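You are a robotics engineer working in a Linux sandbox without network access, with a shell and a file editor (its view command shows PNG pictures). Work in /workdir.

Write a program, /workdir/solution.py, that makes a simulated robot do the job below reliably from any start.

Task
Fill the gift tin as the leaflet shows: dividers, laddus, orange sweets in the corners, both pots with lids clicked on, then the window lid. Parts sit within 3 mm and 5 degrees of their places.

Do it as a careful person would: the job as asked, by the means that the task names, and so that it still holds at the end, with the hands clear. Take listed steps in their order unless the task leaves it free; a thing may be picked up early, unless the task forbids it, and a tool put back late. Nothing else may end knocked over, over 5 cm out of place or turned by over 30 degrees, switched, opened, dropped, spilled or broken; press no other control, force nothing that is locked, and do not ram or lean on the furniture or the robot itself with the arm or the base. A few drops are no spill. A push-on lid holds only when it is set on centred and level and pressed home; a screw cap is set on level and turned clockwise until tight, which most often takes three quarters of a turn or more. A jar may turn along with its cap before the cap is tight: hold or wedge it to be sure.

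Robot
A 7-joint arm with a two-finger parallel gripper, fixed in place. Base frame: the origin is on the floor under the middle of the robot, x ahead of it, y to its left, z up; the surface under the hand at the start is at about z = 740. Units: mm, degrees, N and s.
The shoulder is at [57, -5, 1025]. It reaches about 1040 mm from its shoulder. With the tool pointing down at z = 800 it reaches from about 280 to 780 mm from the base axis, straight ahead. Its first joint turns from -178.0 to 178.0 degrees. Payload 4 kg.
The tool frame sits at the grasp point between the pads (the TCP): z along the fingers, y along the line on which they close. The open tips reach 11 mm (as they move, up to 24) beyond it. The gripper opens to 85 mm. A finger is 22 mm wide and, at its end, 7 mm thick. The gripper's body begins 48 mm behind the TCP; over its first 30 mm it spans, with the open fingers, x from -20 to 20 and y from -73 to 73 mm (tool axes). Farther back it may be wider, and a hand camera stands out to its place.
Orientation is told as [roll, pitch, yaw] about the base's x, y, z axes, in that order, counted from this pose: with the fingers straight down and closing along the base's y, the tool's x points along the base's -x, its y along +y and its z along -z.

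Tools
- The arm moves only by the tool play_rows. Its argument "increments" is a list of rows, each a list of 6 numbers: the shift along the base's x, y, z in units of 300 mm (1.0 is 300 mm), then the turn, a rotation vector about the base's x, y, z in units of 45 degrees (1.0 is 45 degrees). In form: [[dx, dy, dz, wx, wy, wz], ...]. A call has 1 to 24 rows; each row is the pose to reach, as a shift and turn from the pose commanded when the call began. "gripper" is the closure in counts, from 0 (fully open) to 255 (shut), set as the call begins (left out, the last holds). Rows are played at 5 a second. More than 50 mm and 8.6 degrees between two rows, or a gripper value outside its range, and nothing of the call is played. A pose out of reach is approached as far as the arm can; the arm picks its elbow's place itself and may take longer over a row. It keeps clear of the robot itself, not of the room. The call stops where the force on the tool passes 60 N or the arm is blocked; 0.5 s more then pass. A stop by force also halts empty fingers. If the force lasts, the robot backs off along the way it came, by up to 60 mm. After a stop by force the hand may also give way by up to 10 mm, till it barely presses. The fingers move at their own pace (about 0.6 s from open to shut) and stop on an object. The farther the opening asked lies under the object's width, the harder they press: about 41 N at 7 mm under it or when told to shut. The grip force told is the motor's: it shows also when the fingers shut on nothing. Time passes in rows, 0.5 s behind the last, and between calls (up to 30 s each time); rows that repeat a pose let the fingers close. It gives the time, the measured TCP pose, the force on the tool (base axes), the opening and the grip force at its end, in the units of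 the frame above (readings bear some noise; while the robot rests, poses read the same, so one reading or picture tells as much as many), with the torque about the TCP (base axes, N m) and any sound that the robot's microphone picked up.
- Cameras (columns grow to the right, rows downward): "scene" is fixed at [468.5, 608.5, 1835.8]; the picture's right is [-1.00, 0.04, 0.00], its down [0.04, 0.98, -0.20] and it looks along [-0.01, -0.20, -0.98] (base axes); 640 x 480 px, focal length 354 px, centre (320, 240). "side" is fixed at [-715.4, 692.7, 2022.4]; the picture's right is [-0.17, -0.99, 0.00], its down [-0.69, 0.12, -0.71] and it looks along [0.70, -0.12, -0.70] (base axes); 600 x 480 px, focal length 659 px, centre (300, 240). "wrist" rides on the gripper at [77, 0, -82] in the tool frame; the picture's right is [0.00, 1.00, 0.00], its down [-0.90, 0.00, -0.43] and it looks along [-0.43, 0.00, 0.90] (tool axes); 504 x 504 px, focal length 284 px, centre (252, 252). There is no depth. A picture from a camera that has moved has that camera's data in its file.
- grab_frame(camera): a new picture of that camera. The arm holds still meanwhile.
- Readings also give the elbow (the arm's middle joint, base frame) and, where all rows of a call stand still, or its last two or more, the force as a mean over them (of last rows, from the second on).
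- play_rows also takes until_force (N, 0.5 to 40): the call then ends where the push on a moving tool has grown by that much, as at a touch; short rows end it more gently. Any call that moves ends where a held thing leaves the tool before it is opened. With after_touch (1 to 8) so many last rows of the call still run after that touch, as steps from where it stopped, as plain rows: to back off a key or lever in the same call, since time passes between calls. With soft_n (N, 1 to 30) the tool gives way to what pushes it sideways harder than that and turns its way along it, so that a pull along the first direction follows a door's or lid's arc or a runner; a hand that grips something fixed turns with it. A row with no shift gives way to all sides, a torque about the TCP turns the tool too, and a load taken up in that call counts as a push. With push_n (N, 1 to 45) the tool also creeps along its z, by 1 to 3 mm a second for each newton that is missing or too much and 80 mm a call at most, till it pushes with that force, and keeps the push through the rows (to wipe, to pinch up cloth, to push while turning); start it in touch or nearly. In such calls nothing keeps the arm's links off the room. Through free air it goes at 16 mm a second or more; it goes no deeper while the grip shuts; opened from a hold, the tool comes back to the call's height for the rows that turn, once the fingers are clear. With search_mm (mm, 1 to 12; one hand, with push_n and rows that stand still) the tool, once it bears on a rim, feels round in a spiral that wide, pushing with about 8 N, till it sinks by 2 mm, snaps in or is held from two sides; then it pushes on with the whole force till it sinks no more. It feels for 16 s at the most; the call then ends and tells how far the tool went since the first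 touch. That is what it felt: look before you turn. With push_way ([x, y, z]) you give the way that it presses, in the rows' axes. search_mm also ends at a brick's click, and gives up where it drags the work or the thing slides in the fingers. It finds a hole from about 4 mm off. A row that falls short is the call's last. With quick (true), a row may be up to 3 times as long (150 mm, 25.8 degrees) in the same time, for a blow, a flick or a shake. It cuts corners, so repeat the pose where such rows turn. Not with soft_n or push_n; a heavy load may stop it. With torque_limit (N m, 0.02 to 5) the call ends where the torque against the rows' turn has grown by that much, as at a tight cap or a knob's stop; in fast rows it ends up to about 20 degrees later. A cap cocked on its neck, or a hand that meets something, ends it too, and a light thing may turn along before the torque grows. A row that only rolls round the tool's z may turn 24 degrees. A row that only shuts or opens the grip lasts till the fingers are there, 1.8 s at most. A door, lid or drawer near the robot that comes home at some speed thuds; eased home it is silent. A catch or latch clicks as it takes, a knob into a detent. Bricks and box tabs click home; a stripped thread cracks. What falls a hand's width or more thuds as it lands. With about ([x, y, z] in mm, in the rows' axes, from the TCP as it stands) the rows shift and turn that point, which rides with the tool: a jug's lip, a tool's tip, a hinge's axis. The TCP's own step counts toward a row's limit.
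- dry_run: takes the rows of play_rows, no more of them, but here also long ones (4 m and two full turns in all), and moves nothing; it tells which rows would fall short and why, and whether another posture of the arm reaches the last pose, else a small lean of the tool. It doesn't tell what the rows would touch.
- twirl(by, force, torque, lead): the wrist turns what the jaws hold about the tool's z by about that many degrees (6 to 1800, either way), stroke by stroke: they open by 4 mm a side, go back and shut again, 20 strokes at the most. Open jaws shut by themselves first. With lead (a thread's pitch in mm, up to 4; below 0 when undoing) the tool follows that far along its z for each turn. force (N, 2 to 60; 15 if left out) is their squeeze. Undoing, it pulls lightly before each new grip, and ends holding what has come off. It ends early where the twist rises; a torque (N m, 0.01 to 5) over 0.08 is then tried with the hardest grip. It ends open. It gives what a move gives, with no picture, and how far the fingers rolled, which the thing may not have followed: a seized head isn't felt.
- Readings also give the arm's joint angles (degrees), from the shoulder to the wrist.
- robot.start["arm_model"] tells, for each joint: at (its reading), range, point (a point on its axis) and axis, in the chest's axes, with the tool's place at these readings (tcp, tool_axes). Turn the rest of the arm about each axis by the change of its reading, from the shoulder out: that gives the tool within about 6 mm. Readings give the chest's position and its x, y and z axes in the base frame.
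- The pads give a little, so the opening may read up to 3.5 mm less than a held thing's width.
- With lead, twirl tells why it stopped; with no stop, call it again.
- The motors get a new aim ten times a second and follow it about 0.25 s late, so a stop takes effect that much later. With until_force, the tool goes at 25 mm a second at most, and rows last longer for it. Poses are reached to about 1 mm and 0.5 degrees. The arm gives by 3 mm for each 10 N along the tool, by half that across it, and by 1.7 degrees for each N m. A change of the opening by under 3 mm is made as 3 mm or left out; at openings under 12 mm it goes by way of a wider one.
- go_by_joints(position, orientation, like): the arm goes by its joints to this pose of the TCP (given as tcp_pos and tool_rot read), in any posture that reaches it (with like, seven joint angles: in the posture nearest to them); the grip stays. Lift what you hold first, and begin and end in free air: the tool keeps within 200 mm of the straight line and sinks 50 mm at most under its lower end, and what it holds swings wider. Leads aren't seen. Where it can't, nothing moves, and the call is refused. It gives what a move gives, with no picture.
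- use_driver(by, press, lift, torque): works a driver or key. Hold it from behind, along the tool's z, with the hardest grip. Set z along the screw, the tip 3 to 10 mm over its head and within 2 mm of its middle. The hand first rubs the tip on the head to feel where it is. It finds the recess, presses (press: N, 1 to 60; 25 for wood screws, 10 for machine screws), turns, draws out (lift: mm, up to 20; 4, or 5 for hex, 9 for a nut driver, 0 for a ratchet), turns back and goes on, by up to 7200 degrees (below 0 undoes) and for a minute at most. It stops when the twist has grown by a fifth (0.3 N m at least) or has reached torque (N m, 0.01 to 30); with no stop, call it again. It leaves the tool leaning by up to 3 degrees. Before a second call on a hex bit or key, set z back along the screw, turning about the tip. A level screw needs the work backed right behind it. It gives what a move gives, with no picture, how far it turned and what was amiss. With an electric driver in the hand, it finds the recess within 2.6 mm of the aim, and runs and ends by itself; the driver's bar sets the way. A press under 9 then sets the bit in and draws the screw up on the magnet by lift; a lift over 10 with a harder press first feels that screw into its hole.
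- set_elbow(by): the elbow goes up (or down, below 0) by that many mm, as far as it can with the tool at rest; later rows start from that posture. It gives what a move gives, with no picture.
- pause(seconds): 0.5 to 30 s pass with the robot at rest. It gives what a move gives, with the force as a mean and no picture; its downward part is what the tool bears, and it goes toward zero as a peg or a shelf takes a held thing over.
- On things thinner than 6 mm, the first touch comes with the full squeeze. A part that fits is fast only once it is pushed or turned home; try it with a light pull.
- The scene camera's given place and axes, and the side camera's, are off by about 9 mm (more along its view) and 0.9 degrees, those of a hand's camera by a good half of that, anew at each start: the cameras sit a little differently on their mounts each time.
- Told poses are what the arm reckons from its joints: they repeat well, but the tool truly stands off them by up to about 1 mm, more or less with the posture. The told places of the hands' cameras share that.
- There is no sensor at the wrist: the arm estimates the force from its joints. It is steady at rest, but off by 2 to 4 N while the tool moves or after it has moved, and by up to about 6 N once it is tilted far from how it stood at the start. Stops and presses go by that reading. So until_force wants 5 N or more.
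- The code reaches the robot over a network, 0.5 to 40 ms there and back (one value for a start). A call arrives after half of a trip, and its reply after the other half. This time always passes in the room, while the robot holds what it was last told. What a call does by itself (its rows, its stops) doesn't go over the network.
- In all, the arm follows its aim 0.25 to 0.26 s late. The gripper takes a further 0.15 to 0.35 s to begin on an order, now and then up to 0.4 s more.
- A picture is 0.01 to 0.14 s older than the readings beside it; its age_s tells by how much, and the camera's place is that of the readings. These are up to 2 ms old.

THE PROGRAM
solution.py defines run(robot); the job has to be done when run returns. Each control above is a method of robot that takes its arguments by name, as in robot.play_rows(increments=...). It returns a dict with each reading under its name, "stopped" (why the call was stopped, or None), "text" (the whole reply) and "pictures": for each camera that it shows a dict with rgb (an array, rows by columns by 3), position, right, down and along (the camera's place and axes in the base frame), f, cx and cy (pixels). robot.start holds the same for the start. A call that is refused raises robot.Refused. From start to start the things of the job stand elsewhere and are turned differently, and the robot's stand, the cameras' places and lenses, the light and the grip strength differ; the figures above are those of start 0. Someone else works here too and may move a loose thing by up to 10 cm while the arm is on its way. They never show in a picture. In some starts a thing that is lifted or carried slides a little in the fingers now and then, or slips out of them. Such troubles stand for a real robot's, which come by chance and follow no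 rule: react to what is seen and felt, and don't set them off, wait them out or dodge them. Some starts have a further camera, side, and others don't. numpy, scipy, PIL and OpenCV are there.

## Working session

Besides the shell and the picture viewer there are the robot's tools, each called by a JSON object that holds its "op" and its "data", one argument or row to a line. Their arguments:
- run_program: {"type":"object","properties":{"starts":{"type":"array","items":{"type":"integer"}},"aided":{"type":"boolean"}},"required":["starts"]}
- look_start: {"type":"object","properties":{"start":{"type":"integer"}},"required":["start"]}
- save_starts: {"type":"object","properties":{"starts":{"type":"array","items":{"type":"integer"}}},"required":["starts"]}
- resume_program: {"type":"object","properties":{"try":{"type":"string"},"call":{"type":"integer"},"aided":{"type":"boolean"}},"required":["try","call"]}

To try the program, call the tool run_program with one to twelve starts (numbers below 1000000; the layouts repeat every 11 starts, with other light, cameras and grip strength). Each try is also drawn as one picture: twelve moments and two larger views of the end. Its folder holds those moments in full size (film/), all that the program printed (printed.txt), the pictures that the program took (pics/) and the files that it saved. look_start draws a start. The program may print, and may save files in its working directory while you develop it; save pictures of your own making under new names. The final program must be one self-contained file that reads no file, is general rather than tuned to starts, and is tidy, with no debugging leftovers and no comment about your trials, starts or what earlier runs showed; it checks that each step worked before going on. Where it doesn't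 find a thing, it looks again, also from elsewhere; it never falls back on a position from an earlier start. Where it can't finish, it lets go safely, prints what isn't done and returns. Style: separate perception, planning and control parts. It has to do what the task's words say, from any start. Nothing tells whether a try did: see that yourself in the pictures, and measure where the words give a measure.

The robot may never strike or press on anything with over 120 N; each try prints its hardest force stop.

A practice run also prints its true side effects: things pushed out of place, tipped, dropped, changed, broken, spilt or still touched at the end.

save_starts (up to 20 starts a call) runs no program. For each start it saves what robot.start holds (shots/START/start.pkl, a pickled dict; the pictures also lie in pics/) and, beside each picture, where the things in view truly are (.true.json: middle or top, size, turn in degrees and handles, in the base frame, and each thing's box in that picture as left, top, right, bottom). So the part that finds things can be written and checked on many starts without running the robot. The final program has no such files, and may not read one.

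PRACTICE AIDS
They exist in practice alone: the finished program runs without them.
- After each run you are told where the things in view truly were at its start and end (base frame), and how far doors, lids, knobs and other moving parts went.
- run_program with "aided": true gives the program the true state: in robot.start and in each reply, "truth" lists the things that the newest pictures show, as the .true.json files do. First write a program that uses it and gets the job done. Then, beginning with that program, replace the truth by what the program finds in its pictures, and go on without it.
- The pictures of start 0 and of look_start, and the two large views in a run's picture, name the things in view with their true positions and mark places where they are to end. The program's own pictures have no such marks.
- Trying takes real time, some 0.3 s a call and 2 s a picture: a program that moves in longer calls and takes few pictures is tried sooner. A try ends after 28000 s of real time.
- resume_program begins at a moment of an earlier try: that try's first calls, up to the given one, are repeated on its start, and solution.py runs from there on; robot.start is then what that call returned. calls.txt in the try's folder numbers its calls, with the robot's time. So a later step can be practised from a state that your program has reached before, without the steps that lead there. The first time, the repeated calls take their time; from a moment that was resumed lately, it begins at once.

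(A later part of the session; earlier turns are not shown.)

```bash
cd /workdir; cat src/30_planning* src/31_grips* src/32_rescue*
```

```text
# ----------------------------------------------------------------------------------------------
# Planning: obstacles, reach and routes. The hand's heading is the side on which its camera rides;
# a lean points the fingers that way, a roll points them sideways.
# ----------------------------------------------------------------------------------------------

WRIST_BEHIND_TCP, WRIST_REACH, HEADING_RANGE = 309.4, 712.0, 135.0
CARRY_HEIGHT = 62.0


def hand_rotation(heading, lean=0.0, roll=0.0):
    return turn("z", heading) @ turn("x", roll) @ turn("y", -lean) @ np.diag([1.0, -1.0, -1.0])


def heading_of(tool):
    return wrap(yaw_of(tool) + 180)


def lean_of(tool):
    return np.degrees(np.arctan2(tool[2, 0], -tool[2, 2]))


def roll_of(tool):
    return np.degrees(np.arctan2(-tool[2, 1], np.hypot(*tool[:2, 1])))


def backed(tool, distance):
    """The pose drawn back along the pads, as steeply as may be."""
    return shifted(tool, distance * unit(UP - tool[2, 1] * tool[:3, 1]))


@cache
def finger_points(gap):
    """Points on both fingers, in the tool frame."""
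    points = []
    for back, thickness in ((0, 7.3), (3, 8.1), (6, 9), (10, 11), (14, 13), (19, 15), (24, 17), (36, 21)):
        across = gap / 2 + np.linspace(0, thickness, 4)
        points.append(box_corners(span(11, 2.75), np.r_[across, -across], [tip_reach(gap) - back]))
    return np.vstack(points)


@cache
def hand_points(gap):
    """Points on the fingers, the palm, the hand camera and the wrist, in the tool frame."""
    return np.vstack([finger_points(gap),
                      box_corners((-20, 0, 20), np.linspace(-1, 1, 7) * (50 + gap / 3.7), (-48, -78)),
                      box_corners((55, 80, 105), (-26, 0, 26), (-68, -115)),
                      box_corners((-46, 20, 90), (-46, 0, 46), (-130, -190, -260))])


@dataclass
class Obstacle:
    """Something that stands on the table: a box, a cylinder, or a board that rises along its y."""

    pose: np.ndarray
    half: tuple
    height: float
    is_round: bool = False
    slope: float = None

    def depth(self, points, margin):
        """How far the deepest of the points that come within the margin lies under its top."""
        x, y, z = apply(inverse(self.pose), points).T
        if self.is_round:
            within = np.hypot(x, y) < self.half[0] + margin
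        else:
            within = np.hypot(np.maximum(np.abs(x) - self.half[0], 0),
                              np.maximum(np.abs(y) - self.half[1], 0)) < margin
        height = self.height
        if self.slope:
            height = np.minimum(height, (y + self.half[1] + margin) * self.slope)
        return np.max(height - z, where=within, initial=0.0)


def obstacles_of(kind, pose):
    if tilt_of(pose) > 5 and kind is not WINDOW_LID:
        ground = level(*middle_of(kind, pose)[:2], 0, bearing_of(pose[:3, 0]))
        points = apply(inverse(ground) @ pose, hull_of(kind))
        return [Obstacle(ground, np.abs(points[:, :2]).max(0) + 2, points[:, 2].max() + 1)]
    if kind is TIN:
        return tin_obstacles(pose)
    if kind is LEAFLET:
        return [Obstacle(pose @ level(0, 110, 0), (LEAFLET_HALF, 110), LEAFLET_HEIGHT,
                         slope=LEAFLET_HEIGHT / LEAFLET_DEPTH)]
    if kind is WINDOW_LID:
        return [Obstacle(pose, LID_HALF, LID_HEIGHT + 1), Obstacle(pose, BOW_HALF, BOW_TOP)]
    if kind is POT:
        return [Obstacle(pose, (21.5, 21.5), kind.height, True)]
    if kind is POT_LID:
        return [Obstacle(pose, (23, 23), kind.height, True)]
    if kind in SWEETS:
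        return [Obstacle(pose, kind.half, 28, True), Obstacle(pose, (15, 15), kind.height, True)]
    return [Obstacle(pose, kind.half, kind.height, kind.is_round)]


def tin_obstacles(tin):
    """The floor and the four walls of the tin, and the frame round it."""
    (a, b), (c, d) = TIN_INSIDE, TIN_OUTSIDE
    obstacles = [Obstacle(tin, TIN_INSIDE, TIN_FLOOR)]
    for s in (1, -1):
        obstacles += [Obstacle(tin @ level(s * (a + c) / 2, 0, 0), ((c - a) / 2, d), RIM_HEIGHT),
                      Obstacle(tin @ level(0, s * (b + d) / 2, 0), (c, (d - b) / 2), RIM_HEIGHT),
                      Obstacle(tin @ level(s * (FRAME_HALF[0] - 10), 0, 0), (10, FRAME_HALF[1]), FRAME_HEIGHT),
                      Obstacle(tin @ level(0, s * (FRAME_HALF[1] - 10), 0), (FRAME_HALF[0], 10), FRAME_HEIGHT)]
    return obstacles


def intrusion(points, obstacles, margin):
    """How far these points have to rise to be clear of the obstacles."""
    return max((obstacle.depth(points, margin) for obstacle in obstacles), default=0.0)


class Reach:
    """Where the arm can hold its tool, and the ways between such poses."""

    def __init__(self, start):
        points = np.array(start["arm_model"]["point"])
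        self.shoulder = np.array(start["chest position"]) + np.r_[points[0, :2], points[1, 2]]

    def polar(self, point):
        way = point[:2] - self.shoulder[:2]
        return np.linalg.norm(way), bearing_of(way)

    def point(self, radius, bearing, height):
        return np.r_[self.shoulder[:2], height] + turn("z", bearing)[:, 0] * radius

    def twist(self, tool):
        """The hand's heading, counted from straight away from the shoulder."""
        return wrap(heading_of(tool) - self.polar(tool[:3, 3])[1])

    def stretch(self, tool):
        return np.linalg.norm(tool[:3, 3] - WRIST_BEHIND_TCP * tool[:3, 2] - self.shoulder)

    def allows(self, *tools, most_twist=HEADING_RANGE):
        return all(260 < self.stretch(t) < WRIST_REACH and abs(self.twist(t)) < most_twist for t in tools)

    def route(self, start, goal, last_joint, is_clear):
        """Poses on an arc round the shoulder, drawn in where reach or an obstacle asks for it."""
        first, last = (np.r_[self.polar(t[:3, 3]), t[2, 3], self.twist(t), lean_of(t), roll_of(t)]
                       for t in (start, goal))
        first[3] = last_joint + wrap(first[3] - last_joint)
        change = last - first
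        length = np.linalg.norm(goal[:3, 3] - start[:3, 3])
        count = int(max(length / 36, np.linalg.norm([change[1] + change[3], *change[4:]]) / 6.3)) + 1
        poses = []
        for share in np.arange(1, count) / count:
            radius, bearing, height, twist, *tilt = first + change * (0.8 * share + 0.1 - 0.1 * np.cos(np.pi * share))
            for inward in np.arange(0, 200, 5):
                pose = frame(self.point(radius - inward, bearing, height), hand_rotation(bearing + twist, *tilt))
                if self.stretch(pose) < WRIST_REACH + 5 and is_clear(pose):
                    break
            poses.append(pose)
        return poses + [goal]
# ----------------------------------------------------------------------------------------------
# Planning: places in the tin, grips and view points
# ----------------------------------------------------------------------------------------------

HOVER, POT_LID_SEAT, WINDOW_LID_SEAT = 60.0, 26.6, 18.2


def cells(columns, rows):
    return [level(column * CELL_PITCH, row * CELL_PITCH, TIN_FLOOR) for column in columns for row in rows]


# The steps in the order of the leaflet, each with its places in the tin's frame.
PLACES = {
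    LONG_DIVIDER: cells([0], (0.5, -0.5)),
    SHORT_DIVIDER: [place @ level(0, 0, 0, 90) for place in cells((0, 1, -1), [0])],
    POT: cells((0.5, -0.5), [0]),
    POT_LID: [raised(place, POT_LID_SEAT) for place in cells((0.5, -0.5), [0])],
    LADDU: cells((0.5, -0.5), (1, -1)) + cells((1.5, -1.5), [0]),
    ORANGE: cells((1.5, -1.5), (1, -1)),
    WINDOW_LID: [level(0, 0, WINDOW_LID_SEAT)],
}


@dataclass(frozen=True)
class Handling:
    """How a kind of part is held."""

    width: float        # between the pads
    approach: float     # opening on the way down
    squeeze: float      # opening asked while it is held
    release: float      # opening for letting go
    tips: float         # height of the finger tips over its foot
    higher: float       # how much higher they may take it
    over: float = 30.0  # how far over its place it halts for a look
    drop: float = 0.0   # how far over its place it may be let go
    ahead: float = 0.0  # how far ahead of its middle it is taken


HANDLING = {
    LONG_DIVIDER: Handling(3, 16, 0, 12, 9, 6, ahead=16),
    SHORT_DIVIDER: Handling(3, 16, 0, 12, 9, 6, ahead=-5),
    POT: Handling(39.7, 54, 33, 45, 19, 9, over=41, drop=5),
    POT_LID: Handling(41.2, 56, 33, 48, 1.5, 2),
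    LADDU: Handling(36.5, 52, 28, 41, 19.5, 1.5, over=41, drop=9),
    ORANGE: Handling(36.5, 52, 28, 41, 19.5, 1.5, over=41, drop=9),
    WINDOW_LID: Handling(26, 50, 0, 42, LID_HEIGHT + 3, 6, over=39),
}


def grip_pose(kind, thing, heading, lean):
    """The tool's pose for holding a thing that stands upright."""
    handling, rotation = HANDLING[kind], hand_rotation(heading, lean)
    tipped = np.sin(np.radians(lean))
    tips = thing[:3, 3] + turn("z", heading) @ (handling.ahead + 12 * tipped, 0, handling.tips + 11 * tipped)
    return frame(tips - rotation[:, 2] * tip_reach(handling.width), rotation)


def rise_to_clear(tool, gaps, obstacles, margin=1.2):
    """How far the hand has to rise so that its fingers can move between two openings."""
    points = apply(tool, np.vstack([hand_points(max(gaps)), finger_points(min(gaps))]))
    return intrusion(points - UP * margin, obstacles, margin)


def is_near(thing, place):
    """Whether a thing stands so near its place that it only has to be shifted."""
    return np.linalg.norm(thing[:3, 3] - place[:3, 3]) < 9 and abs(wrap(yaw_of(thing) - yaw_of(place))) < 5


@dataclass
class Grip:
    """A way to take a part."""

    cost: float
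    tool: np.ndarray
    thing: np.ndarray   # the part's pose once the fingers have shut on it
    handling: Handling
    rise: float = 0.0   # how much higher the fingers have to stay
    spin: float = 0.0   # by how much the part is to end turned in its place

    def tool_at(self, place):
        """The tool's pose that brings the held part to a place."""
        return place @ inverse(self.thing) @ raised(self.tool, self.rise)


def standing_grips(kind, thing):
    """Grips from above, along the thing's own axis."""
    if kind is WINDOW_LID:
        turns = [(side + skew, abs(skew)) for side in range(0, 360, 90) for skew in range(-24, 25, 4)]
    else:
        turns = [(side, 0) for side in range(0, 360, 15 if kind.is_round else 180)]
    return [Grip(0.4 * lean + cost, thing @ grip_pose(kind, np.eye(4), side, lean), thing, HANDLING[kind])
            for lean in range(0, 64, 3) for side, cost in turns]


def with_room(reach, grip, around, most_twist=HEADING_RANGE):
    """The grip with the rise that its fingers need; None if it is out of reach or there is no room."""
    if not reach.allows(grip.tool, backed(grip.tool, HOVER), most_twist=most_twist):
        return None
    rise = rise_to_clear(grip.tool, (grip.handling.approach, grip.handling.width), around)
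    if rise > grip.handling.higher or rise * abs(grip.tool[2, 1]) > 1.5:
        return None
    return replace(grip, cost=grip.cost + 2 * rise + abs(reach.twist(grip.tool)) / 90, rise=rise)


def plan_transfer(reach, kind, grips, place, around_thing, around_place):
    """The best of these grips for setting a part in its place; None if none will do."""
    handling, best = HANDLING[kind], None
    for grip in sorted(grips, key=lambda grip: grip.cost):
        if best and grip.cost > best.cost:
            break
        grip = with_room(reach, grip, around_thing)
        if grip is None:
            continue
        for spin in [0] if is_near(grip.thing, place) else range(0, 360, 15 if kind.is_round else 180):
            tool = grip.tool_at(place @ level(0, 0, 0, spin))
            cost = grip.cost + abs(reach.twist(tool) - 15) / 90 + (4 if spin and kind.is_round else 0)
            if (best and cost > best.cost) or not reach.allows(tool, raised(tool, HOVER)):
                continue
            drop = rise_to_clear(tool, (handling.release, handling.width), around_place)
            if drop <= handling.drop and not (best and cost + drop > best.cost):
                best = replace(grip, cost=cost + drop, spin=spin)
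    return best


def plan_centring(reach, kind, thing, place, around):
    """The tool's pose and opening for shutting the fingers on a round part so that it slides to its place."""
    handling, miss, best = HANDLING[kind], offset(place, thing)[:3], (np.inf, None, None)
    for lean, heading in itertools.product(range(0, 40, 6), range(0, 360, 15)):
        tool = grip_pose(kind, place, yaw_of(place) + heading, lean)
        pushed, left = abs(miss @ tool[:3, 1]), abs(miss @ np.cross(UP, tool[:3, 1]))
        gap = handling.width + 2 * pushed + 4
        cost = left + 0.03 * lean + abs(reach.twist(tool)) / 400
        if cost < best[0] and reach.allows(tool, raised(tool, HOVER)):
            rise = rise_to_clear(tool, (gap, handling.width), around)
            if rise < handling.higher + 6 and cost + 0.1 * rise < best[0]:
                best = cost + 0.1 * rise, raised(tool, rise), gap
    return best[1:]


def view_pose(reach, mount, target, distance, heading, is_clear, least_lean=10):
    """A tool pose from which the hand camera sees the target, clear of the fingers."""
    sight = mount[:3, :3] @ unit([0, -0.18, 1])
    for shorter, lean in itertools.product((1, 0.8, 0.6), range(least_lean, 66, 3)):
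        rotation = hand_rotation(heading, lean)
        tool = frame(target - rotation @ (mount[:3, 3] + sight * distance / shorter), rotation)
        if reach.allows(tool) and is_clear(tool):
            return tool
    return None
# ----------------------------------------------------------------------------------------------
# Planning: getting hold of a tumbled part. A round one or the window lid is stood on the bare
# table. A flat divider is laid across a corner of the tin, where its faces can be taken.
# ----------------------------------------------------------------------------------------------

LEAN_RANGE, RESCUE_TWIST = (-10, 70), 165
BY_EDGES = Handling(DIVIDER_HEIGHT, 32, 12, 28, -2, 5)


def righting_lean(rotation, thing):
    """The lean at which a hand that took the thing with this rotation holds it most upright."""
    x, _, z = rotation.T @ thing[:3, 2]
    return float(np.clip(np.degrees(np.arctan2(x, -z)), *LEAN_RANGE))


def round_grips(kind, thing):
    """Grips across a round part's axis. Those with a tight opening need it drawn between the fingers first."""
    wide = replace(HANDLING[kind], higher=11)
    tight = replace(wide, approach=wide.width + 3.5)
    shifts = [np.array([x, y, 0]) for x in span(6, 3) for y in span(6, 1.5) if np.hypot(x, y) < 7]
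    grips = []
    for heading, lean in itertools.product(range(0, 360, 10), range(-24, 61, 12)):
        rotation = hand_rotation(heading, lean)
        if abs(rotation[:, 1] @ thing[:3, 2]) > 0.3:
            continue
        left = tilt_of(hand_rotation(0, righting_lean(rotation, thing)) @ rotation.T @ thing[:3, :3])
        cost = 0.3 * left + max(left - 18, 0) + 0.1 * abs(lean)
        tool = frame(middle_of(kind, thing) + rotation[:, 2] * (5 - tip_reach(wide.width)), rotation)
        grips.append(Grip(cost, tool, thing, wide))
        for shift in shifts:
            ahead, aside = (turn("z", heading) * shift).T[:2]
            grips.append(Grip(cost + 3 + 0.5 * np.linalg.norm(shift), shifted(tool, ahead + aside),
                              shifted(thing, aside), tight))
    return grips


def face_grips(kind, thing):
    """Grips on a divider's faces; askew ones turn it about its foot as the fingers shut."""
    grips = []
    for skew, along, side, lean in itertools.product(span(30, 10), span(kind.half[0] - 16, 5), (0, 180), (0, 12, 24)):
        turned = thing @ frame(rotation=turn("x", skew))
        tool = turned @ grip_pose(kind, level(along, 0, 0), side, lean)
        if abs(roll_of(tool)) < 65 and tool[2, 2] < 0:
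            handling = replace(HANDLING[kind], approach=20 + 0.4 * abs(skew))
            cost = 0.3 * abs(skew) + 0.2 * abs(roll_of(tool)) + 0.05 * abs(along) + 0.4 * lean
            grips.append(Grip(cost, tool, turned, handling))
    return grips


def edge_grips(kind, thing):
    """Grips on the long edges of a divider that lies flat."""
    length, across = thing[:3, 0], thing[:3, 2]
    if abs(across[2]) < 0.2:
        across = unit(np.cross(UP, length)) * np.sign(np.cross(UP, length) @ across)
    rotation = np.c_[length, np.cross(across, length), across]
    thing = frame(middle_of(kind, thing) - across * DIVIDER_HEIGHT / 2, rotation)
    face = thing @ frame(UP * DIVIDER_HEIGHT / 2, turn("x", -90 * np.sign(thing[2, 1])))
    grips = []
    for along, side, lean in itertools.product(span(kind.half[0] - 6, 5), (0, 180), range(0, 37, 6)):
        hand = hand_rotation(side, lean)
        tips = np.array([along, 0, BY_EDGES.tips - DIVIDER_THICKNESS / 2 + 11 * np.sin(np.radians(lean))])
        tool = face @ frame(tips - hand[:, 2] * tip_reach(BY_EDGES.width), hand)
        grips.append(Grip(0.1 * abs(along) + 0.4 * lean, tool, thing, BY_EDGES))
    return grips


def shunning(grips, tried):
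    """The grips, with those dearer that are like one that has been tried."""
    def repeats(grip):
        return sum(np.all(np.abs(offset(grip.tool, tool)) < (30, 30, 30, 8, 8, 8)) for tool in tried)

    return [replace(grip, cost=grip.cost + 10 * repeats(grip)) for grip in grips]


def plan_lift(reach, grips, around):
    """The best of these grips; None if none will do."""
    best = None
    for grip in sorted(grips, key=lambda grip: grip.cost):
        if best and grip.cost > best.cost:
            break
        grip = with_room(reach, grip, around, RESCUE_TWIST)
        if grip and not (best and grip.cost > best.cost):
            best = grip
    return best


def corner_rests(kind, tin, face_up):
    """Poses of a divider that lies across a corner of the tin, with its top toward the corner."""
    for corner in box_corners((1, -1), (1, -1), [0]):
        outward, normal = unit(corner), UP * face_up
        foot = corner * (*TIN_OUTSIDE, 0) - 46 * outward + UP * (RIM_HEIGHT + DIVIDER_THICKNESS / 2)
        for side in (1, -1):
            yield tin @ frame(foot, np.c_[np.cross(normal, outward), normal, outward]) @ level(side * 15, 0, 0)


def table_rests(reach, kind, grip, table):
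    """Poses on the table in which the held part stands as upright as may be, the handiest first."""
    lean, rests = righting_lean(grip.tool[:3, :3], grip.thing), []
    for radius, bearing, twist in itertools.product(range(340, 900, 30), span(100, 4), span(90, 30)):
        rotation = hand_rotation(bearing + twist, lean) @ grip.tool[:3, :3].T @ grip.thing[:3, :3]
        rest = frame(reach.point(radius, bearing, table), rotation)
        rest = raised(rest, table - apply(rest, hull_of(kind))[:, 2].min())
        tool = grip.tool_at(rest)
        if reach.allows(tool, raised(tool, HOVER)):
            rests.append((apart(rest, grip.thing) + 3 * abs(reach.stretch(tool) - 560) + abs(twist) * (1 + lean / 5), rest))
    return [rest for _, rest in sorted(rests, key=lambda entry: entry[0])]
```

```bash
cd /workdir; cat src/40_control* src/50_bench*
```

```text
# ----------------------------------------------------------------------------------------------
# Control
# ----------------------------------------------------------------------------------------------

ROW_UNITS, ROWS_PER_CALL, ROW_TURN = np.repeat([300.0, 45.0], 3), 24, 8.0
DOWN, GIVE_PER_NEWTON = [0.0, 0.0, -1.0], 0.3


class Mishap(Exception):
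    """A step went wrong; it may be tried again."""


class DeadEnd(Exception):
    """The job can't be finished."""


class Arm:
    """The robot's moves and its latest readings."""

    def __init__(self, robot):
        self.robot = robot
        self.asked_gap = OPEN_GAP
        self.clicks = 0
        self._note(robot.start)
        self.aim = self.pose

    def _note(self, reply):
        rotation = Rotation.from_euler("xyz", reply["tool_rot"], degrees=True).as_matrix()
        self.pose = frame(reply["tcp_pos"], rotation @ TOOL_DOWN)
        self.joints, self.gap = reply["joint angles"], reply["finger_gap"]
        self.force, self.stopped = np.array(reply["contact_force"]), reply["stopped"]
        self.clicks += bool(re.search(r"heard:.*(snap|click)", reply["text"]))

    def _play(self, poses, **options):
        """Plays rows. They count from the commanded pose, of which aim is the running estimate."""
        rows = [(offset(self.aim, pose) / ROW_UNITS).tolist() for pose in poses]
        closure = int(np.clip(round(255 * (1 - self.asked_gap / OPEN_GAP)), 0, 255))
        try:
            self._note(self.robot.play_rows(increments=rows, gripper=closure, **options))
        except self.robot.Refused as refusal:
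            raise Mishap(f"a move was refused ({refusal})") from refusal
        miss = offset(poses[-1], self.pose)
        self.aim = moved(poses[-1], np.where(np.abs(miss) < 1.3, 0.3 * miss, miss))

    def _follow(self, waypoints, step, **options):
        poses = []
        for start, goal in zip([self.aim] + waypoints, waypoints):
            way = offset(start, goal)
            count = int(max(np.linalg.norm(way[:3]) / step, np.linalg.norm(way[3:]) / min(ROW_TURN, step))) + 1
            poses += [moved(start, way * (i + 1) / count) for i in range(count)]
        while poses:
            first = offset(self.aim, poses[0])
            if np.linalg.norm(first[3:]) > 30 or np.linalg.norm(first[:3]) > 120:
                raise Mishap("the arm fell behind its way")
            if np.linalg.norm(first[:3]) > 49 or np.linalg.norm(first[3:]) > 8.5:
                poses.insert(0, moved(self.aim, first / 2))
                continue
            self._play(poses[:ROWS_PER_CALL], **options)
            poses = [] if self.stopped else poses[ROWS_PER_CALL:]

    def move(self, waypoints, step=45.0, gap=None):
        """Goes through the waypoints in free air, in rows of at most step mm."""
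        self.asked_gap = self.asked_gap if gap is None else gap
        for way in (waypoints, waypoints[-1:]):
            self._follow(way, step)
            if self.stopped:
                raise Mishap(self.stopped)
            if np.abs(offset(self.pose, waypoints[-1])).max() < 2:
                return

    def rest(self, seconds=0.5):
        self._note(self.robot.pause(seconds=seconds))

    def grip(self, gap):
        """Sets the opening and waits for the fingers."""
        self.asked_gap = gap
        self._play([self.aim] * 3)

    def feel(self, goal, force=6.0, step=1.5):
        """Creeps toward the goal till it touches something; tells how far above the goal it ends."""
        self._follow([goal], step, until_force=force)
        return self.pose[2, 3] - goal[2, 3]

    def wiggle(self, goal, radius):
        """Sinks to the goal in two small circles, so that a part that bears on an edge slips past it."""
        above = self.aim[2, 3] - goal[2, 3]
        poses = [moved(goal, np.r_[turn("z", 45 * row)[:2, 0] * radius, above * max(1 - row / 8, 0),
                                   0, 0, 0.3 * radius * np.sin(row * np.pi / 8)]) for row in range(1, 17)]
        self._play(poses + [goal])
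        if self.stopped:
            raise Mishap(self.stopped)
        self.aim = goal

    def press(self, force):
        """Pushes straight down; the arm's sideways give is made up for afterwards."""
        start = self.pose
        self._play([self.aim] * 6, push_n=force, push_way=DOWN)
        self._play([shifted(self.aim, offset(self.pose, start)[:3] * (1, 1, 0))] * 3, push_n=force, push_way=DOWN)

    def back_off(self, height):
        """Takes a push off and rises by that height."""
        goal = raised(self.pose, height)
        for _ in range(5):
            self._follow([raised(goal, GIVE_PER_NEWTON * max(self.force[2] - 3, 0))], 5)
            if self.pose[2, 3] > goal[2, 3] - 1:
                return
# ----------------------------------------------------------------------------------------------
# The job: getting about, looking, and keeping track of the parts
# ----------------------------------------------------------------------------------------------

@dataclass(eq=False)
class Part:
    """A part, where it was last seen, and the number of its place once it sits there."""

    kind: Kind
    pose: np.ndarray
    place: int = None
    clicked: bool = False
    tumbled: bool = False
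    put_off: int = 0


class Bench:
    """What is known about the things on the table, and the hand's ways among them."""

    def __init__(self, robot):
        self.arm = Arm(robot)
        self.eyes = Eyes(robot, self.arm)
        self.reach = Reach(robot.start)
        self.table, self.tray_yaw = TABLE_HEIGHT, 0.0
        self.fixtures, self.parts, self.missed_at = {}, [], []
        self.tin_in_doubt = False
        self.load = np.zeros((0, 3))

    @property
    def tin(self):
        return self.fixtures[TIN]

    def loose(self, kind):
        return [part for part in self.parts if part.kind is kind and part.place is None]

    def lacks(self, kind):
        return sum(part.kind is kind for part in self.parts) < len(PLACES[kind])

    def known(self):
        return [(part.kind, part.pose) for part in self.parts]

    def forget(self, part):
        self.parts.remove(part)
        self.missed_at.append(part.pose)

    def obstacles(self, near, but=()):
        things = list(self.fixtures.items()) + [(p.kind, p.pose) for p in self.parts if p not in but]
        return [obstacle for kind, pose in things if kind is LEAFLET or apart(pose, near) < 300
                for obstacle in obstacles_of(kind, pose)]

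    # Getting about

    def clears_leaflet(self, tool, margin=20):
        if LEAFLET not in self.fixtures:
            return True
        points = apply(tool, np.vstack([hand_points(self.arm.asked_gap), self.load]))
        return intrusion(points, obstacles_of(LEAFLET, self.fixtures[LEAFLET]), margin) == 0

    def lifted(self, tool):
        """The pose, raised if need be till the hand and its load pass over everything."""
        lowest = apply(tool, np.vstack([finger_points(0), hand_points(OPEN_GAP), self.load]))[:, 2].min()
        return raised(tool, max(0.0, self.table + CARRY_HEIGHT - lowest))

    def travel(self, goal, gap=None):
        """Goes up, across and down to the goal; the opening changes once the hand is up."""
        arm, above = self.arm, self.lifted(goal)
        if self.lifted(arm.aim)[2, 3] > arm.aim[2, 3] + 6:
            arm.move([raised(arm.aim, 6), self.lifted(arm.aim)], 15)
        route = self.reach.route(arm.aim, above, arm.joints[6], self.clears_leaflet)
        if goal[2, 3] < above[2, 3] - 1:
            route += [moved(above, offset(above, goal) * share) for share in (0.3, 0.6, 0.85, 1)]
        arm.move(route, 20 if len(self.load) else 45, gap)

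    def look(self, target, distance, twist=0.0, least_lean=10):
        """A picture from the hand camera, with the fingers open, of what stands at a pose."""
        middle = raised(target, 20)[:3, 3]
        tool = view_pose(self.reach, self.eyes.mount, middle, distance, self.reach.polar(middle)[1] + twist,
                         lambda pose: self.clears_leaflet(pose, 35), least_lean)
        if tool is None:
            raise Mishap("no view point is within reach")
        self.travel(self.lifted(tool), OPEN_GAP)
        return self.eyes.wrist()

    def park(self, bearing=0.0):
        """Draws the hand in, out of the fixed cameras' way."""
        self.travel(frame(self.reach.point(330, bearing, self.table + 300), hand_rotation(bearing)), OPEN_GAP)

    # Finding

    def overviews(self):
        """Pictures from the fixed cameras, with the hand parked here and there."""
        for bearing in (0, -40, 35):
            self.park(bearing)
            for name in self.eyes.fixed_cameras:
                yield self.eyes.fixed(name)

    def survey(self):
        """Finds the tin and the leaflet, calibrates the hand camera and counts the parts."""
        for view in self.overviews():
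            found = {kind: spot(kind, view, self.reach.shoulder, 1200, self.table) for kind in (TIN, LEAFLET)}
            self.fixtures.update({kind: poses[0] for kind, poses in found.items() if poses})
            if len(self.fixtures) == len(found) and self.calibrate():
                break
        else:
            raise DeadEnd("the tin or the leaflet wasn't found")
        for kind in PLACES:
            for hint in self.hints(kind, view):
                if self.lacks(kind):
                    self.parts += [Part(*found) for found in self.scan(kind, hint)[1]]
        on_tray = [part for part in self.parts if part.kind in (POT,) + SWEETS]
        if len(on_tray) > 3:
            rows = row_direction([part.pose for part in on_tray])
            self.tray_yaw = yaw_of(self.tin) + wrap(rows - yaw_of(self.tin), 180)
        for part in self.parts:
            if part.kind.is_round:
                part.pose = level(*part.pose[:3, 3], self.tray_yaw)

    def calibrate(self):
        """Measures the hand camera's true place together with the tin; tells whether that worked."""
        views = [self.look(self.tin, 230, twist, lean) for twist, lean in ((0, 12), (-90, 8), (90, 8))]
        self.eyes.mount_error = mount_from_gripper(views[0]).x
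        for view in views:
            view.camera = view.tool @ self.eyes.mount
        for rough in spot(TIN, views[0], self.tin[:3, 3], 200, self.table)[:1]:
            rough, _ = refine(tin_outline, views[:1], rough, (9, 9, 1, FIXED, FIXED, 3), (8, 4, 2),
                              [span(8, 1), span(8, 1), [0], [0], [0], span(3, 1)])
            self.eyes.mount_error, tin, fit = mount_and_tin(views, self.eyes.mount_error, rough)
            if fit.share > 0.7:
                self.fixtures[TIN], self.table = tin, tin[2, 3]
                return True
        return False

    def measure_tin(self, view):
        """Updates the tin's pose from a close view."""
        tin, fit = refine(rim_outline, [view], self.tin, (1, 1, FIXED, FIXED, FIXED, 0.4), (6, 3, 2))
        if fit.share > 0.5:
            self.fixtures[TIN] = level(*tin[:2, 3], self.tin[2, 3], yaw_of(tin))
        elif fit.visible > 20 and fit.share < 0.3:
            self.tin_in_doubt = True
            raise Mishap("the tin isn't where it was")

    def find_tin(self):
        """Looks for the tin again; what sits in it has gone along."""
        tin = find_box(TIN, self.look(self.tin, 300), self.tin[:3, 3], 200, self.table)
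        if tin is None:
            raise Mishap("the tin wasn't found")
        tin = level(*tin[:3, 3], yaw_of(self.tin) + wrap(yaw_of(tin) - yaw_of(self.tin), 180))
        for part in self.parts:
            if lies_in(self.tin, part.pose):
                part.pose = tin @ inverse(self.tin) @ part.pose
        self.fixtures[TIN], self.tin_in_doubt = tin, False

    def hints(self, kind, view):
        """Places at which a fixed camera shows something like an upright part of this kind."""
        printed = view.cover([apply(self.fixtures[LEAFLET], LEAFLET_FACE)])
        for pose in spot(RACK if kind in DIVIDERS else kind, view, self.reach.shoulder, 1100, self.table, 0.4):
            known = any(part.kind.is_round and apart(part.pose, pose) < 30 for part in self.parts)
            if not known and view.shows(view.project(pose[:3, 3]), 1 - printed):
                yield pose

    def strays(self, kind, view, middle, reach):
        view.hide(apply(self.fixtures[LEAFLET], LEAFLET_FACE))
        return spot_strays(kind, view, middle, reach, self.table, self.known())

    def scan(self, kind, target):
        """Looks round a place. Gives the view, and the upright parts in it that weren't known."""
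        try:
            view = self.look(target, 230 if kind in DIVIDERS else 280)
        except Mishap as mishap:
            print(f"Can't look there: {mishap}.")
            return None, []
        found = []
        if kind in DIVIDERS:
            rack = find_box(RACK, view, target[:3, 3], 200, self.table)
            if rack is not None:
                self.fixtures[RACK] = rack
                found += find_dividers(view, rack)
        if kind is WINDOW_LID:
            found.append((kind, find_box(kind, view, target[:3, 3], 200, self.table)))
        if not kind.is_round:
            found += [(kind, confirm(kind, view, self.tin @ place, SEATED[kind])) for place in PLACES[kind]]
        return view, self.update(found + self.round_parts(view, target, 180))

    def round_parts(self, view, middle, reach):
        return [(kind, level(*pose[:3, 3], self.tray_yaw)) for kind in ROUND_KINDS
                for pose in find_round(kind, view, middle[:3, 3], reach, self.table, self.tin)]

    def update(self, found):
        """Updates the loose parts that are among these kinds and poses; gives back the rest."""
        new = []
        for kind, pose in (entry for entry in found if entry[1] is not None):
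            same = [part for part in self.parts if part.kind is kind and apart(part.pose, pose) < 20]
            if same and same[0].place is None and not same[0].tumbled:
                same[0].pose = pose
            if not same and not any(other is kind and apart(pose, at) < 20 for other, at in new):
                new.append((kind, pose))
        return new

    def examine(self, kind, rough):
        """Looks from three sides at what may be a stray part, and enters it if it is one."""
        distance = 175 if kind.is_round else 210 if kind in DIVIDERS else 280
        middle = level(*middle_of(kind, rough)[:2], self.table)
        outward = turn("z", self.reach.polar(middle[:3, 3])[1])
        try:
            views = [self.look(shifted(middle, outward @ aside), distance, least_lean=16)
                     for aside in ((-20, 70, 0), (50, 0, 0), (-20, -70, 0))]
        except Mishap as mishap:
            print(f"Can't look there: {mishap}.")
            return
        found = measure_stray(kind, views, rough, self.known(), self.table)
        if found is not None:
            self.parts.append(Part(kind, found[0], tumbled=found[1]))

    def search(self, kind, target):
        """Looks round a place for parts that have been moved or have fallen."""
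        view, new = self.scan(kind, target)
        if view is None:
            return
        for other, pose in new:
            self.examine(other, pose)
        for pose in self.strays(kind, view, target[:3, 3], 180):
            if self.lacks(kind):
                self.examine(kind, pose)

    def places_to_search(self, kind):
        """What the fixed cameras hint at, then the whole table."""
        for view in self.overviews():
            yield from itertools.islice(self.hints(kind, view), 3)
            yield from self.strays(kind, view, self.reach.shoulder, 1100)
        top, bearing = self.eyes.fixed(), self.reach.polar(self.tin[:3, 3])[1]
        for radius, aside in itertools.product((620, 860, 400), (0, 22, 44, 66, -22, -44, -66)):
            point = self.reach.point(radius, bearing + aside, self.table)
            if top.shows(top.project(point), top.clear):
                yield frame(point)

    def find(self, kind):
        """The loose parts of this kind, after a look wherever something has gone astray."""
        if self.tin_in_doubt:
            self.find_tin()
        while self.missed_at:
            self.search(kind, self.missed_at.pop())
        targets = self.places_to_search(kind)
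        while not self.loose(kind):
            target = next(targets, None)
            if target is None:
                raise DeadEnd(f"no {kind.name} was found")
            self.search(kind, target)
        return self.loose(kind)

    def bare_rest(self, kind, grip):
        """A pose on a bare patch of the table in which to set down what this grip takes."""
        spare = np.vstack([circle(radius, 0, 8) for radius in ((30, 60, 90) if kind.is_round else [30])])
        rests = table_rests(self.reach, kind, grip, self.table)
        for view in self.overviews():
            for rest in rests:
                ground = apply(rest, hull_of(kind)[::9, None]) * (1, 1, 0) + UP * self.table + spare
                if (view.sample(view.mask("table"), view.project(ground)).mean() > 0.99
                        and rise_to_clear(grip.tool_at(rest), [OPEN_GAP], self.obstacles(rest), 15) == 0):
                    return rest
        raise Mishap("there is no room to set it down")
```

```bash
cd /workdir; cat src/60_packer*
```

```text
# ----------------------------------------------------------------------------------------------
# The job: moving the parts into the tin
# ----------------------------------------------------------------------------------------------

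# A part counts as sitting in its place within these limits; they ease with each try at centring it.
TOLERANCES, HEIGHT_TOLERANCE, TILT_TOLERANCE = (1.8, 1.8, 2.2, 2.6), 2.8, 3.0
ENTRY_HEIGHT, PRESS_GAP, SPARE_TRIES = 25.0, 14.0, 16


class Packer:
    """Takes one part after the other, sets it in its place and checks it there."""

    def __init__(self, bench):
        self.bench, self.arm, self.eyes = bench, bench.arm, bench.eyes
        self.part = self.grip = self.held = None
        self.setbacks, self.tried = 0, []

    def open_places(self, kind):
        taken = [part.place for part in self.bench.parts if part.kind is kind]
        return [number for number in range(len(PLACES[kind])) if number not in taken]

    def open_steps(self):
        return [kind for kind in PLACES if self.open_places(kind)]

    def place_pose(self, kind, number):
        return self.bench.tin @ PLACES[kind][number]

    def pack(self):
        """Works through the steps, going back to an earlier one if its part is found amiss."""
        tries = {kind: len(places) + SPARE_TRIES for kind, places in PLACES.items()}
        while self.open_steps():
            kind = self.open_steps()[0]
            tries[kind] -= 1
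            if tries[kind] < 0:
                raise DeadEnd(f"a {kind.name} keeps going wrong")
            try:
                self.fill_place(kind)
                self.setbacks = 0
            except Mishap as mishap:
                print(f"{kind.name.capitalize()}: {mishap}.")
                self.setbacks += 1
                self.recover()

    def fill_place(self, kind):
        """Brings a part into one of the open places, or a tumbled one a stage nearer to it."""
        part, number = self.choose(kind)
        if part.tumbled or self.setbacks % 4 == 3:
            self.rescue(part, number)
            return
        in_place = is_near(part.pose, self.place_pose(kind, number)) and (kind is not POT_LID or part.clicked)
        if not in_place or not (kind.is_round or self.sits(part, number, self.look_at(kind, number))):
            if kind is WINDOW_LID and not in_place:
                self.inspect()
            self.transfer(part, number, self.approach(part, number))
        self.settle(part, number)

    def transfer(self, part, number, grip):
        self.take(part, grip)
        self.set_in(number, grip.spin)
        self.let_go()
        if part.kind is POT_LID and not part.clicked:
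            self.press_home(part)

    # Taking

    def choose(self, kind):
        """The next part and place: first what has tumbled or lies amiss in the tin, else the farthest part."""
        bench, numbers = self.bench, self.open_places(kind)
        part = max(bench.find(kind), key=lambda p: (-p.put_off, p.tumbled, lies_in(bench.tin, p.pose),
                                                    bench.reach.polar(p.pose[:3, 3])[0]))
        if part.tumbled or not lies_in(bench.tin, part.pose):
            return part, numbers[0]
        number = min(numbers, key=lambda n: apart(self.place_pose(kind, n), part.pose))
        place_yaw = yaw_of(self.place_pose(kind, number))
        turned = 0 if kind.is_round else wrap(yaw_of(part.pose) - place_yaw, 180)
        part.pose = level(*part.pose[:3, 3], place_yaw + turned)
        return part, number

    def around(self, pose, part):
        """What the fingers have to keep clear of near a pose, when they handle this part."""
        own = [p for p in self.bench.parts if p is part and p.kind is not WINDOW_LID
               or p.kind is POT and part.kind is POT_LID and apart(p.pose, pose) < 15]
        return self.bench.obstacles(pose, own) + [Obstacle(level(*pose[:2, 3], self.bench.table), (900, 900), 0)]

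    def plan(self, part, number, grips):
        place = self.place_pose(part.kind, number)
        around_place = [] if part.kind is WINDOW_LID else self.around(place, part)
        around_part = self.around(grips[0].thing, part) if grips else []
        return plan_transfer(self.bench.reach, part.kind, grips, place, around_part, around_place)

    def standing_grip(self, part, number):
        grip = self.plan(part, number, standing_grips(part.kind, part.pose))
        if grip is None:
            part.tumbled = True
            raise Mishap("it can't be taken as it stands")
        return grip

    def approach(self, part, number):
        """Hovers over an upright part, measures it there and gives the grip for it."""
        bench = self.bench
        bench.travel(raised(self.standing_grip(part, number).tool, HOVER), OPEN_GAP)
        view = self.eyes.wrist()
        pose = confirm(part.kind, view, part.pose)
        bench.update(bench.round_parts(view, part.pose, 120))
        if pose is None:
            bench.forget(part)
            raise Mishap("it isn't where it was seen")
        part.pose = pose
        return self.standing_grip(part, number)

    def holds(self):
        handling = self.grip.handling
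        return handling.squeeze + 1.5 < self.arm.gap < handling.width + 8

    def straddle(self, tool, gap, spare=0.0):
        """Lowers the open fingers to a pose, or till they touch at most spare mm above it."""
        if np.abs(offset(self.arm.aim, tool)).max() > 25:
            self.bench.travel(backed(tool, 45), gap)
        self.arm.feel(tool, 7, 3)
        if np.abs(offset(tool, self.arm.pose)).max() > spare + 2.5:
            raise Mishap("the fingers met something on the way down")
        if self.arm.stopped:
            self.arm.back_off(1)

    def take(self, part, grip):
        """Shuts the fingers on a part. Beside a tumbled one they go as deep as they can."""
        arm, kind = self.arm, part.kind
        self.part, self.grip = part, grip
        spare = grip.rise if part.tumbled and kind is not WINDOW_LID else 0.0
        self.straddle(raised(grip.tool, grip.rise - spare), grip.handling.approach, spare)
        arm.grip(grip.handling.squeeze)
        if not self.holds():
            raise Mishap("the fingers didn't get it")
        part.pose, part.tumbled = grip.thing, tilt_of(grip.thing) > 1
        self.held = inverse(arm.pose) @ grip.thing
        self.held[1, 3] -= middle_of(kind, self.held)[1]
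        self.bench.load = apply(self.held, hull_of(kind)[::7])

    # Rescuing

    def rescue(self, part, number):
        """Takes a part however it lies, and sets it down in a way that is better to take."""
        bench, kind = self.bench, part.kind
        if part.put_off:
            bench.forget(part)
            return
        part.tumbled = True
        if kind in DIVIDERS:
            grip = self.plan(part, number, shunning(face_grips(kind, part.pose), self.tried))
            if grip is not None:
                self.tried.append(grip.tool)
                self.transfer(part, number, grip)
                self.settle(part, number)
                return
        grips = (edge_grips if kind in DIVIDERS else round_grips if kind.is_round else standing_grips)(kind, part.pose)
        around = [replace(obstacle, half=(obstacle.half[0] - 4,) * 2) if obstacle.is_round else obstacle
                  for obstacle in self.around(part.pose, part)]
        grip = plan_lift(bench.reach, shunning(grips, self.tried), around)
        if grip is None:
            part.put_off += 1
            raise Mishap("there is no room to take it")
        self.tried.append(grip.tool)
        rest = self.corner_rest(part, number, grip) if kind in DIVIDERS else bench.bare_rest(kind, grip)
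        if kind.is_round and grip.handling.approach < HANDLING[kind].approach:
            self.part, self.grip, wide = part, grip, HANDLING[kind].approach
            rise = max(rise_to_clear(grip.tool, (wide, grip.handling.width), around), grip.rise)
            self.pinch(kind, raised(grip.tool, rise), wide, grip.handling.approach)
        self.take(part, grip)
        self.set_down(rest)
        bench.parts.remove(part)
        bench.examine(kind, part.pose)
        if bench.lacks(kind):
            bench.missed_at.append(rest)

    def corner_rest(self, part, number, grip):
        """The pose across a corner of the tin from which a flat divider is best taken on."""
        kind, reach, options = part.kind, self.bench.reach, []
        for rest in corner_rests(kind, self.bench.tin, np.sign(grip.thing[2, 1])):
            tool = grip.tool_at(rest)
            if reach.allows(tool, raised(tool, HOVER), most_twist=RESCUE_TWIST):
                onward = self.plan(part, number, face_grips(kind, rest))
                options += [(onward.cost + reach.stretch(tool) / 50, rest)] if onward else []
        if not options:
            raise Mishap("there is no room to set it down")
        return min(options, key=lambda option: option[0])[1]

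    def set_down(self, rest):
        goal = self.goal_for(rest)
        self.bench.travel(raised(goal, 25))
        self.arm.feel(raised(goal, -8), 6, 2.5)
        self.arm.back_off(0.5)
        self.let_go(max(self.grip.handling.approach, HANDLING[self.part.kind].approach))

    # Setting in

    def goal_for(self, place):
        return place @ inverse(self.held)

    def measure_held(self, view):
        """Notes how the part sits in the fingers, if it has slid."""
        kind, expected = self.part.kind, view.tool @ self.held
        if kind.is_round:
            spread = (3, 3, 3, FIXED, FIXED, FIXED)
        else:
            spread = (3, 3, 3, 2, 2, 3) if kind is WINDOW_LID else (3, 1, 1, FIXED, FIXED, 0.5)
        pose, fit = refine(kind.outline, [view], expected, spread, (8, 4, 2),
                           inside=kind.colour if kind in SWEETS else None)
        if fit.share > 0.45 and not (kind in SWEETS and np.linalg.norm(offset(pose, expected)[:3]) < 2):
            self.held = inverse(view.tool) @ pose
        if kind.is_round:
            view.hide(apply(view.tool @ self.held, lathe([(kind.half[0], 0), (kind.half[0], kind.height)])))

    def target(self, number, spin, view=None):
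        """Where the held part has to go; a pot lid goes where its pot stands in the view."""
        kind = self.part.kind
        place = self.place_pose(kind, number) @ level(0, 0, 0, spin)
        if kind is POT_LID:
            pot = next(p for p in self.bench.parts if p.kind is POT and p.place == number)
            if view is not None:
                pose, fit = refine(POT.outline, [view], pot.pose, standing(POT), (7, 3, 2))
                pot.pose = pose if fit.hits > 14 and fit.share > 0.55 else pot.pose
            place[:2, 3] = pot.pose[:2, 3]
        return place

    def set_in(self, number, spin):
        """Carries the held part over its place, looks, and sets it in; it may take several tries."""
        bench, kind = self.bench, self.part.kind
        handling = HANDLING[kind]
        for _ in range(3):
            bench.travel(raised(self.goal_for(self.target(number, spin)), handling.over))
            view = self.eyes.wrist()
            if not self.holds():
                raise Mishap("it has left the fingers")
            self.measure_held(view)
            if kind is not WINDOW_LID:
                bench.measure_tin(view)
            place = self.target(number, spin, view)
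            self.arm.move([raised(self.goal_for(place), handling.over - 2)], 5)
            lower = self.cap if kind is POT_LID else self.lower if kind.is_round else self.seat
            if lower(place):
                return
            self.arm.back_off(5)
        bench.missed_at.append(place)
        raise Mishap("it won't go into its place")

    def lower(self, place):
        """Lowers a round part into its cell as far as the fingers can follow it."""
        handling, goal = HANDLING[self.part.kind], self.goal_for(place)
        drop = rise_to_clear(goal, (handling.release, handling.width), self.around(place, self.part))
        return self.arm.feel(raised(goal, drop), 6, 2.5) < 4 and self.holds()

    def seat(self, place):
        """Lowers a close-fitting part, feeling for the way in wherever it meets an edge."""
        arm, goal = self.arm, self.goal_for(place)
        height, stalls = arm.feel(raised(goal, ENTRY_HEIGHT), 6, 2.5) + ENTRY_HEIGHT, 0
        while height > 6 and stalls < 10 and self.holds():
            arm.wiggle(raised(goal, height - 3), min(1 + 0.4 * stalls, 3))
            stalls = stalls + 1 if arm.pose[2, 3] - goal[2, 3] > height - 1 else 0
            height = arm.pose[2, 3] - goal[2, 3]
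        return height <= 6 and self.holds() and arm.feel(raised(goal, -4)) < 8

    def cap(self, place):
        """Sets a pot lid on with a light push; tells whether it has slipped over the pot's neck."""
        arm, goal, clicks = self.arm, self.goal_for(place), self.arm.clicks
        if arm.feel(raised(goal, -4)) > 9:
            return False
        arm.press(10)
        self.part.clicked = arm.clicks > clicks
        return self.holds() and (self.part.clicked or arm.pose[2, 3] < goal[2, 3] + 3)

    def press_home(self, lid):
        """Presses on the middle of a pot lid with the finger tips, ever harder, till it clicks."""
        arm, clicks = self.arm, self.arm.clicks
        rotation = arm.pose[:3, :3]
        tool = frame(raised(lid.pose, POT_LID.height)[:3, 3] - rotation[:, 2] * tip_reach(PRESS_GAP), rotation)
        tool = raised(tool, 11 * np.sin(np.radians(lean_of(tool))))
        arm.move([raised(arm.aim, 16), raised(tool, 8)], 8)
        arm.grip(PRESS_GAP)
        arm.feel(raised(tool, -5))
        for force in (15, 22, 30, 38, 45):
            if arm.clicks == clicks:
                arm.press(force)
        lid.clicked = arm.clicks > clicks
        arm.back_off(8)
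        if not lid.clicked:
            raise Mishap("it doesn't click")

    def let_go(self, gap=None):
        self.part.pose = self.arm.pose @ self.held
        self.part.tumbled = tilt_of(self.part.pose) > 5
        self.arm.grip(gap or self.grip.handling.release)
        self.part = self.held = None
        self.bench.load = np.zeros((0, 3))

    # Checking and recovering

    def look_at(self, kind, number):
        """A view that suits a place: from straight above, or at a slant for a divider's height."""
        bench, place = self.bench, self.place_pose(kind, number)
        if kind is WINDOW_LID:
            return bench.look(place, 230)
        if kind in DIVIDERS:
            place = min((place @ level(0, side, 0) for side in (80, -80)), key=partial(apart, bench.tin))
        view = bench.look(place, 160, least_lean=16)
        bench.measure_tin(view)
        return view

    def sits(self, part, number, view, tolerance=TOLERANCES[-1]):
        """Whether the view shows the part in its place; it is booked there or as loose accordingly."""
        place = self.place_pose(part.kind, number)
        pose = confirm(part.kind, view, place, SEATED[part.kind])
        part.place = None
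        if pose is None:
            self.bench.forget(part)
            raise Mishap(f"no {part.kind.name} shows in its place")
        part.pose, miss = pose, offset(place, pose)
        if np.hypot(*miss[:2]) < tolerance and abs(miss[2]) < HEIGHT_TOLERANCE and max(abs(miss[3:])) < TILT_TOLERANCE:
            part.place = number
        return part.place is not None

    def settle(self, part, number):
        """Checks a part in its place, and pushes a round one to the middle of its cell if need be."""
        kind = part.kind
        for tolerance in TOLERANCES if kind.is_round else TOLERANCES[-1:]:
            if self.sits(part, number, self.look_at(kind, number), tolerance):
                return
            if tolerance < TOLERANCES[-1]:
                self.centre(part, self.place_pose(kind, number))
        raise Mishap("it sits off its place")

    def centre(self, part, place):
        tool, gap = plan_centring(self.bench.reach, part.kind, part.pose, place, self.around(place, part))
        if tool is None:
            raise Mishap("there is no room to centre it")
        self.pinch(part.kind, tool, gap, HANDLING[part.kind].release)

    def pinch(self, kind, tool, first_gap, last_gap):
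        """Shuts the fingers on a round part and opens them again, which leaves it midway between them."""
        self.straddle(tool, first_gap)
        self.arm.grip(HANDLING[kind].squeeze)
        self.arm.grip(last_gap)

    def inspect(self):
        """A last look at the sweets and the pots before the tin is closed."""
        view = self.bench.look(self.bench.tin, 200, least_lean=16)
        self.bench.measure_tin(view)
        for part in list(self.bench.parts):
            if part.kind in (POT_LID,) + SWEETS and part.place is not None:
                place = self.place_pose(part.kind, part.place)
                pose = confirm(part.kind, view, place)
                if pose is None or apart(pose, place) > 2.3:
                    self.settle(part, part.place)

    def recover(self):
        """Frees the hand: what it still holds goes back to where it was taken from."""
        arm, bench, part = self.arm, self.bench, self.part
        if part is None:
            return
        try:
            if self.held is not None and self.holds():
                bench.travel(raised(self.goal_for(part.pose), 45))
                if part.kind in DIVIDERS and not part.tumbled:
                    self.seat(part.pose)
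                else:
                    arm.feel(self.goal_for(part.pose), 6, 2.5)
        except Mishap as mishap:
            print(f"Putting it back: {mishap}.")
        if self.held is not None:
            part.pose = level(*(arm.pose @ self.held)[:2, 3], bench.table)
        bench.forget(part)
        arm.grip(max(arm.asked_gap, self.grip.handling.release))
        self.part = self.held = None
        bench.load = np.zeros((0, 3))


def run(robot):
    bench = Bench(robot)
    packer = Packer(bench)
    try:
        bench.survey()
        packer.pack()
        print("The tin is filled and closed.")
    except (Mishap, DeadEnd) as reason:
        print(f"Giving up: {reason}. Not done:", ", ".join(kind.name for kind in packer.open_steps()))
    try:
        bench.park()
    except Mishap as mishap:
        print(f"The hand can't be parked: {mishap}.")
```

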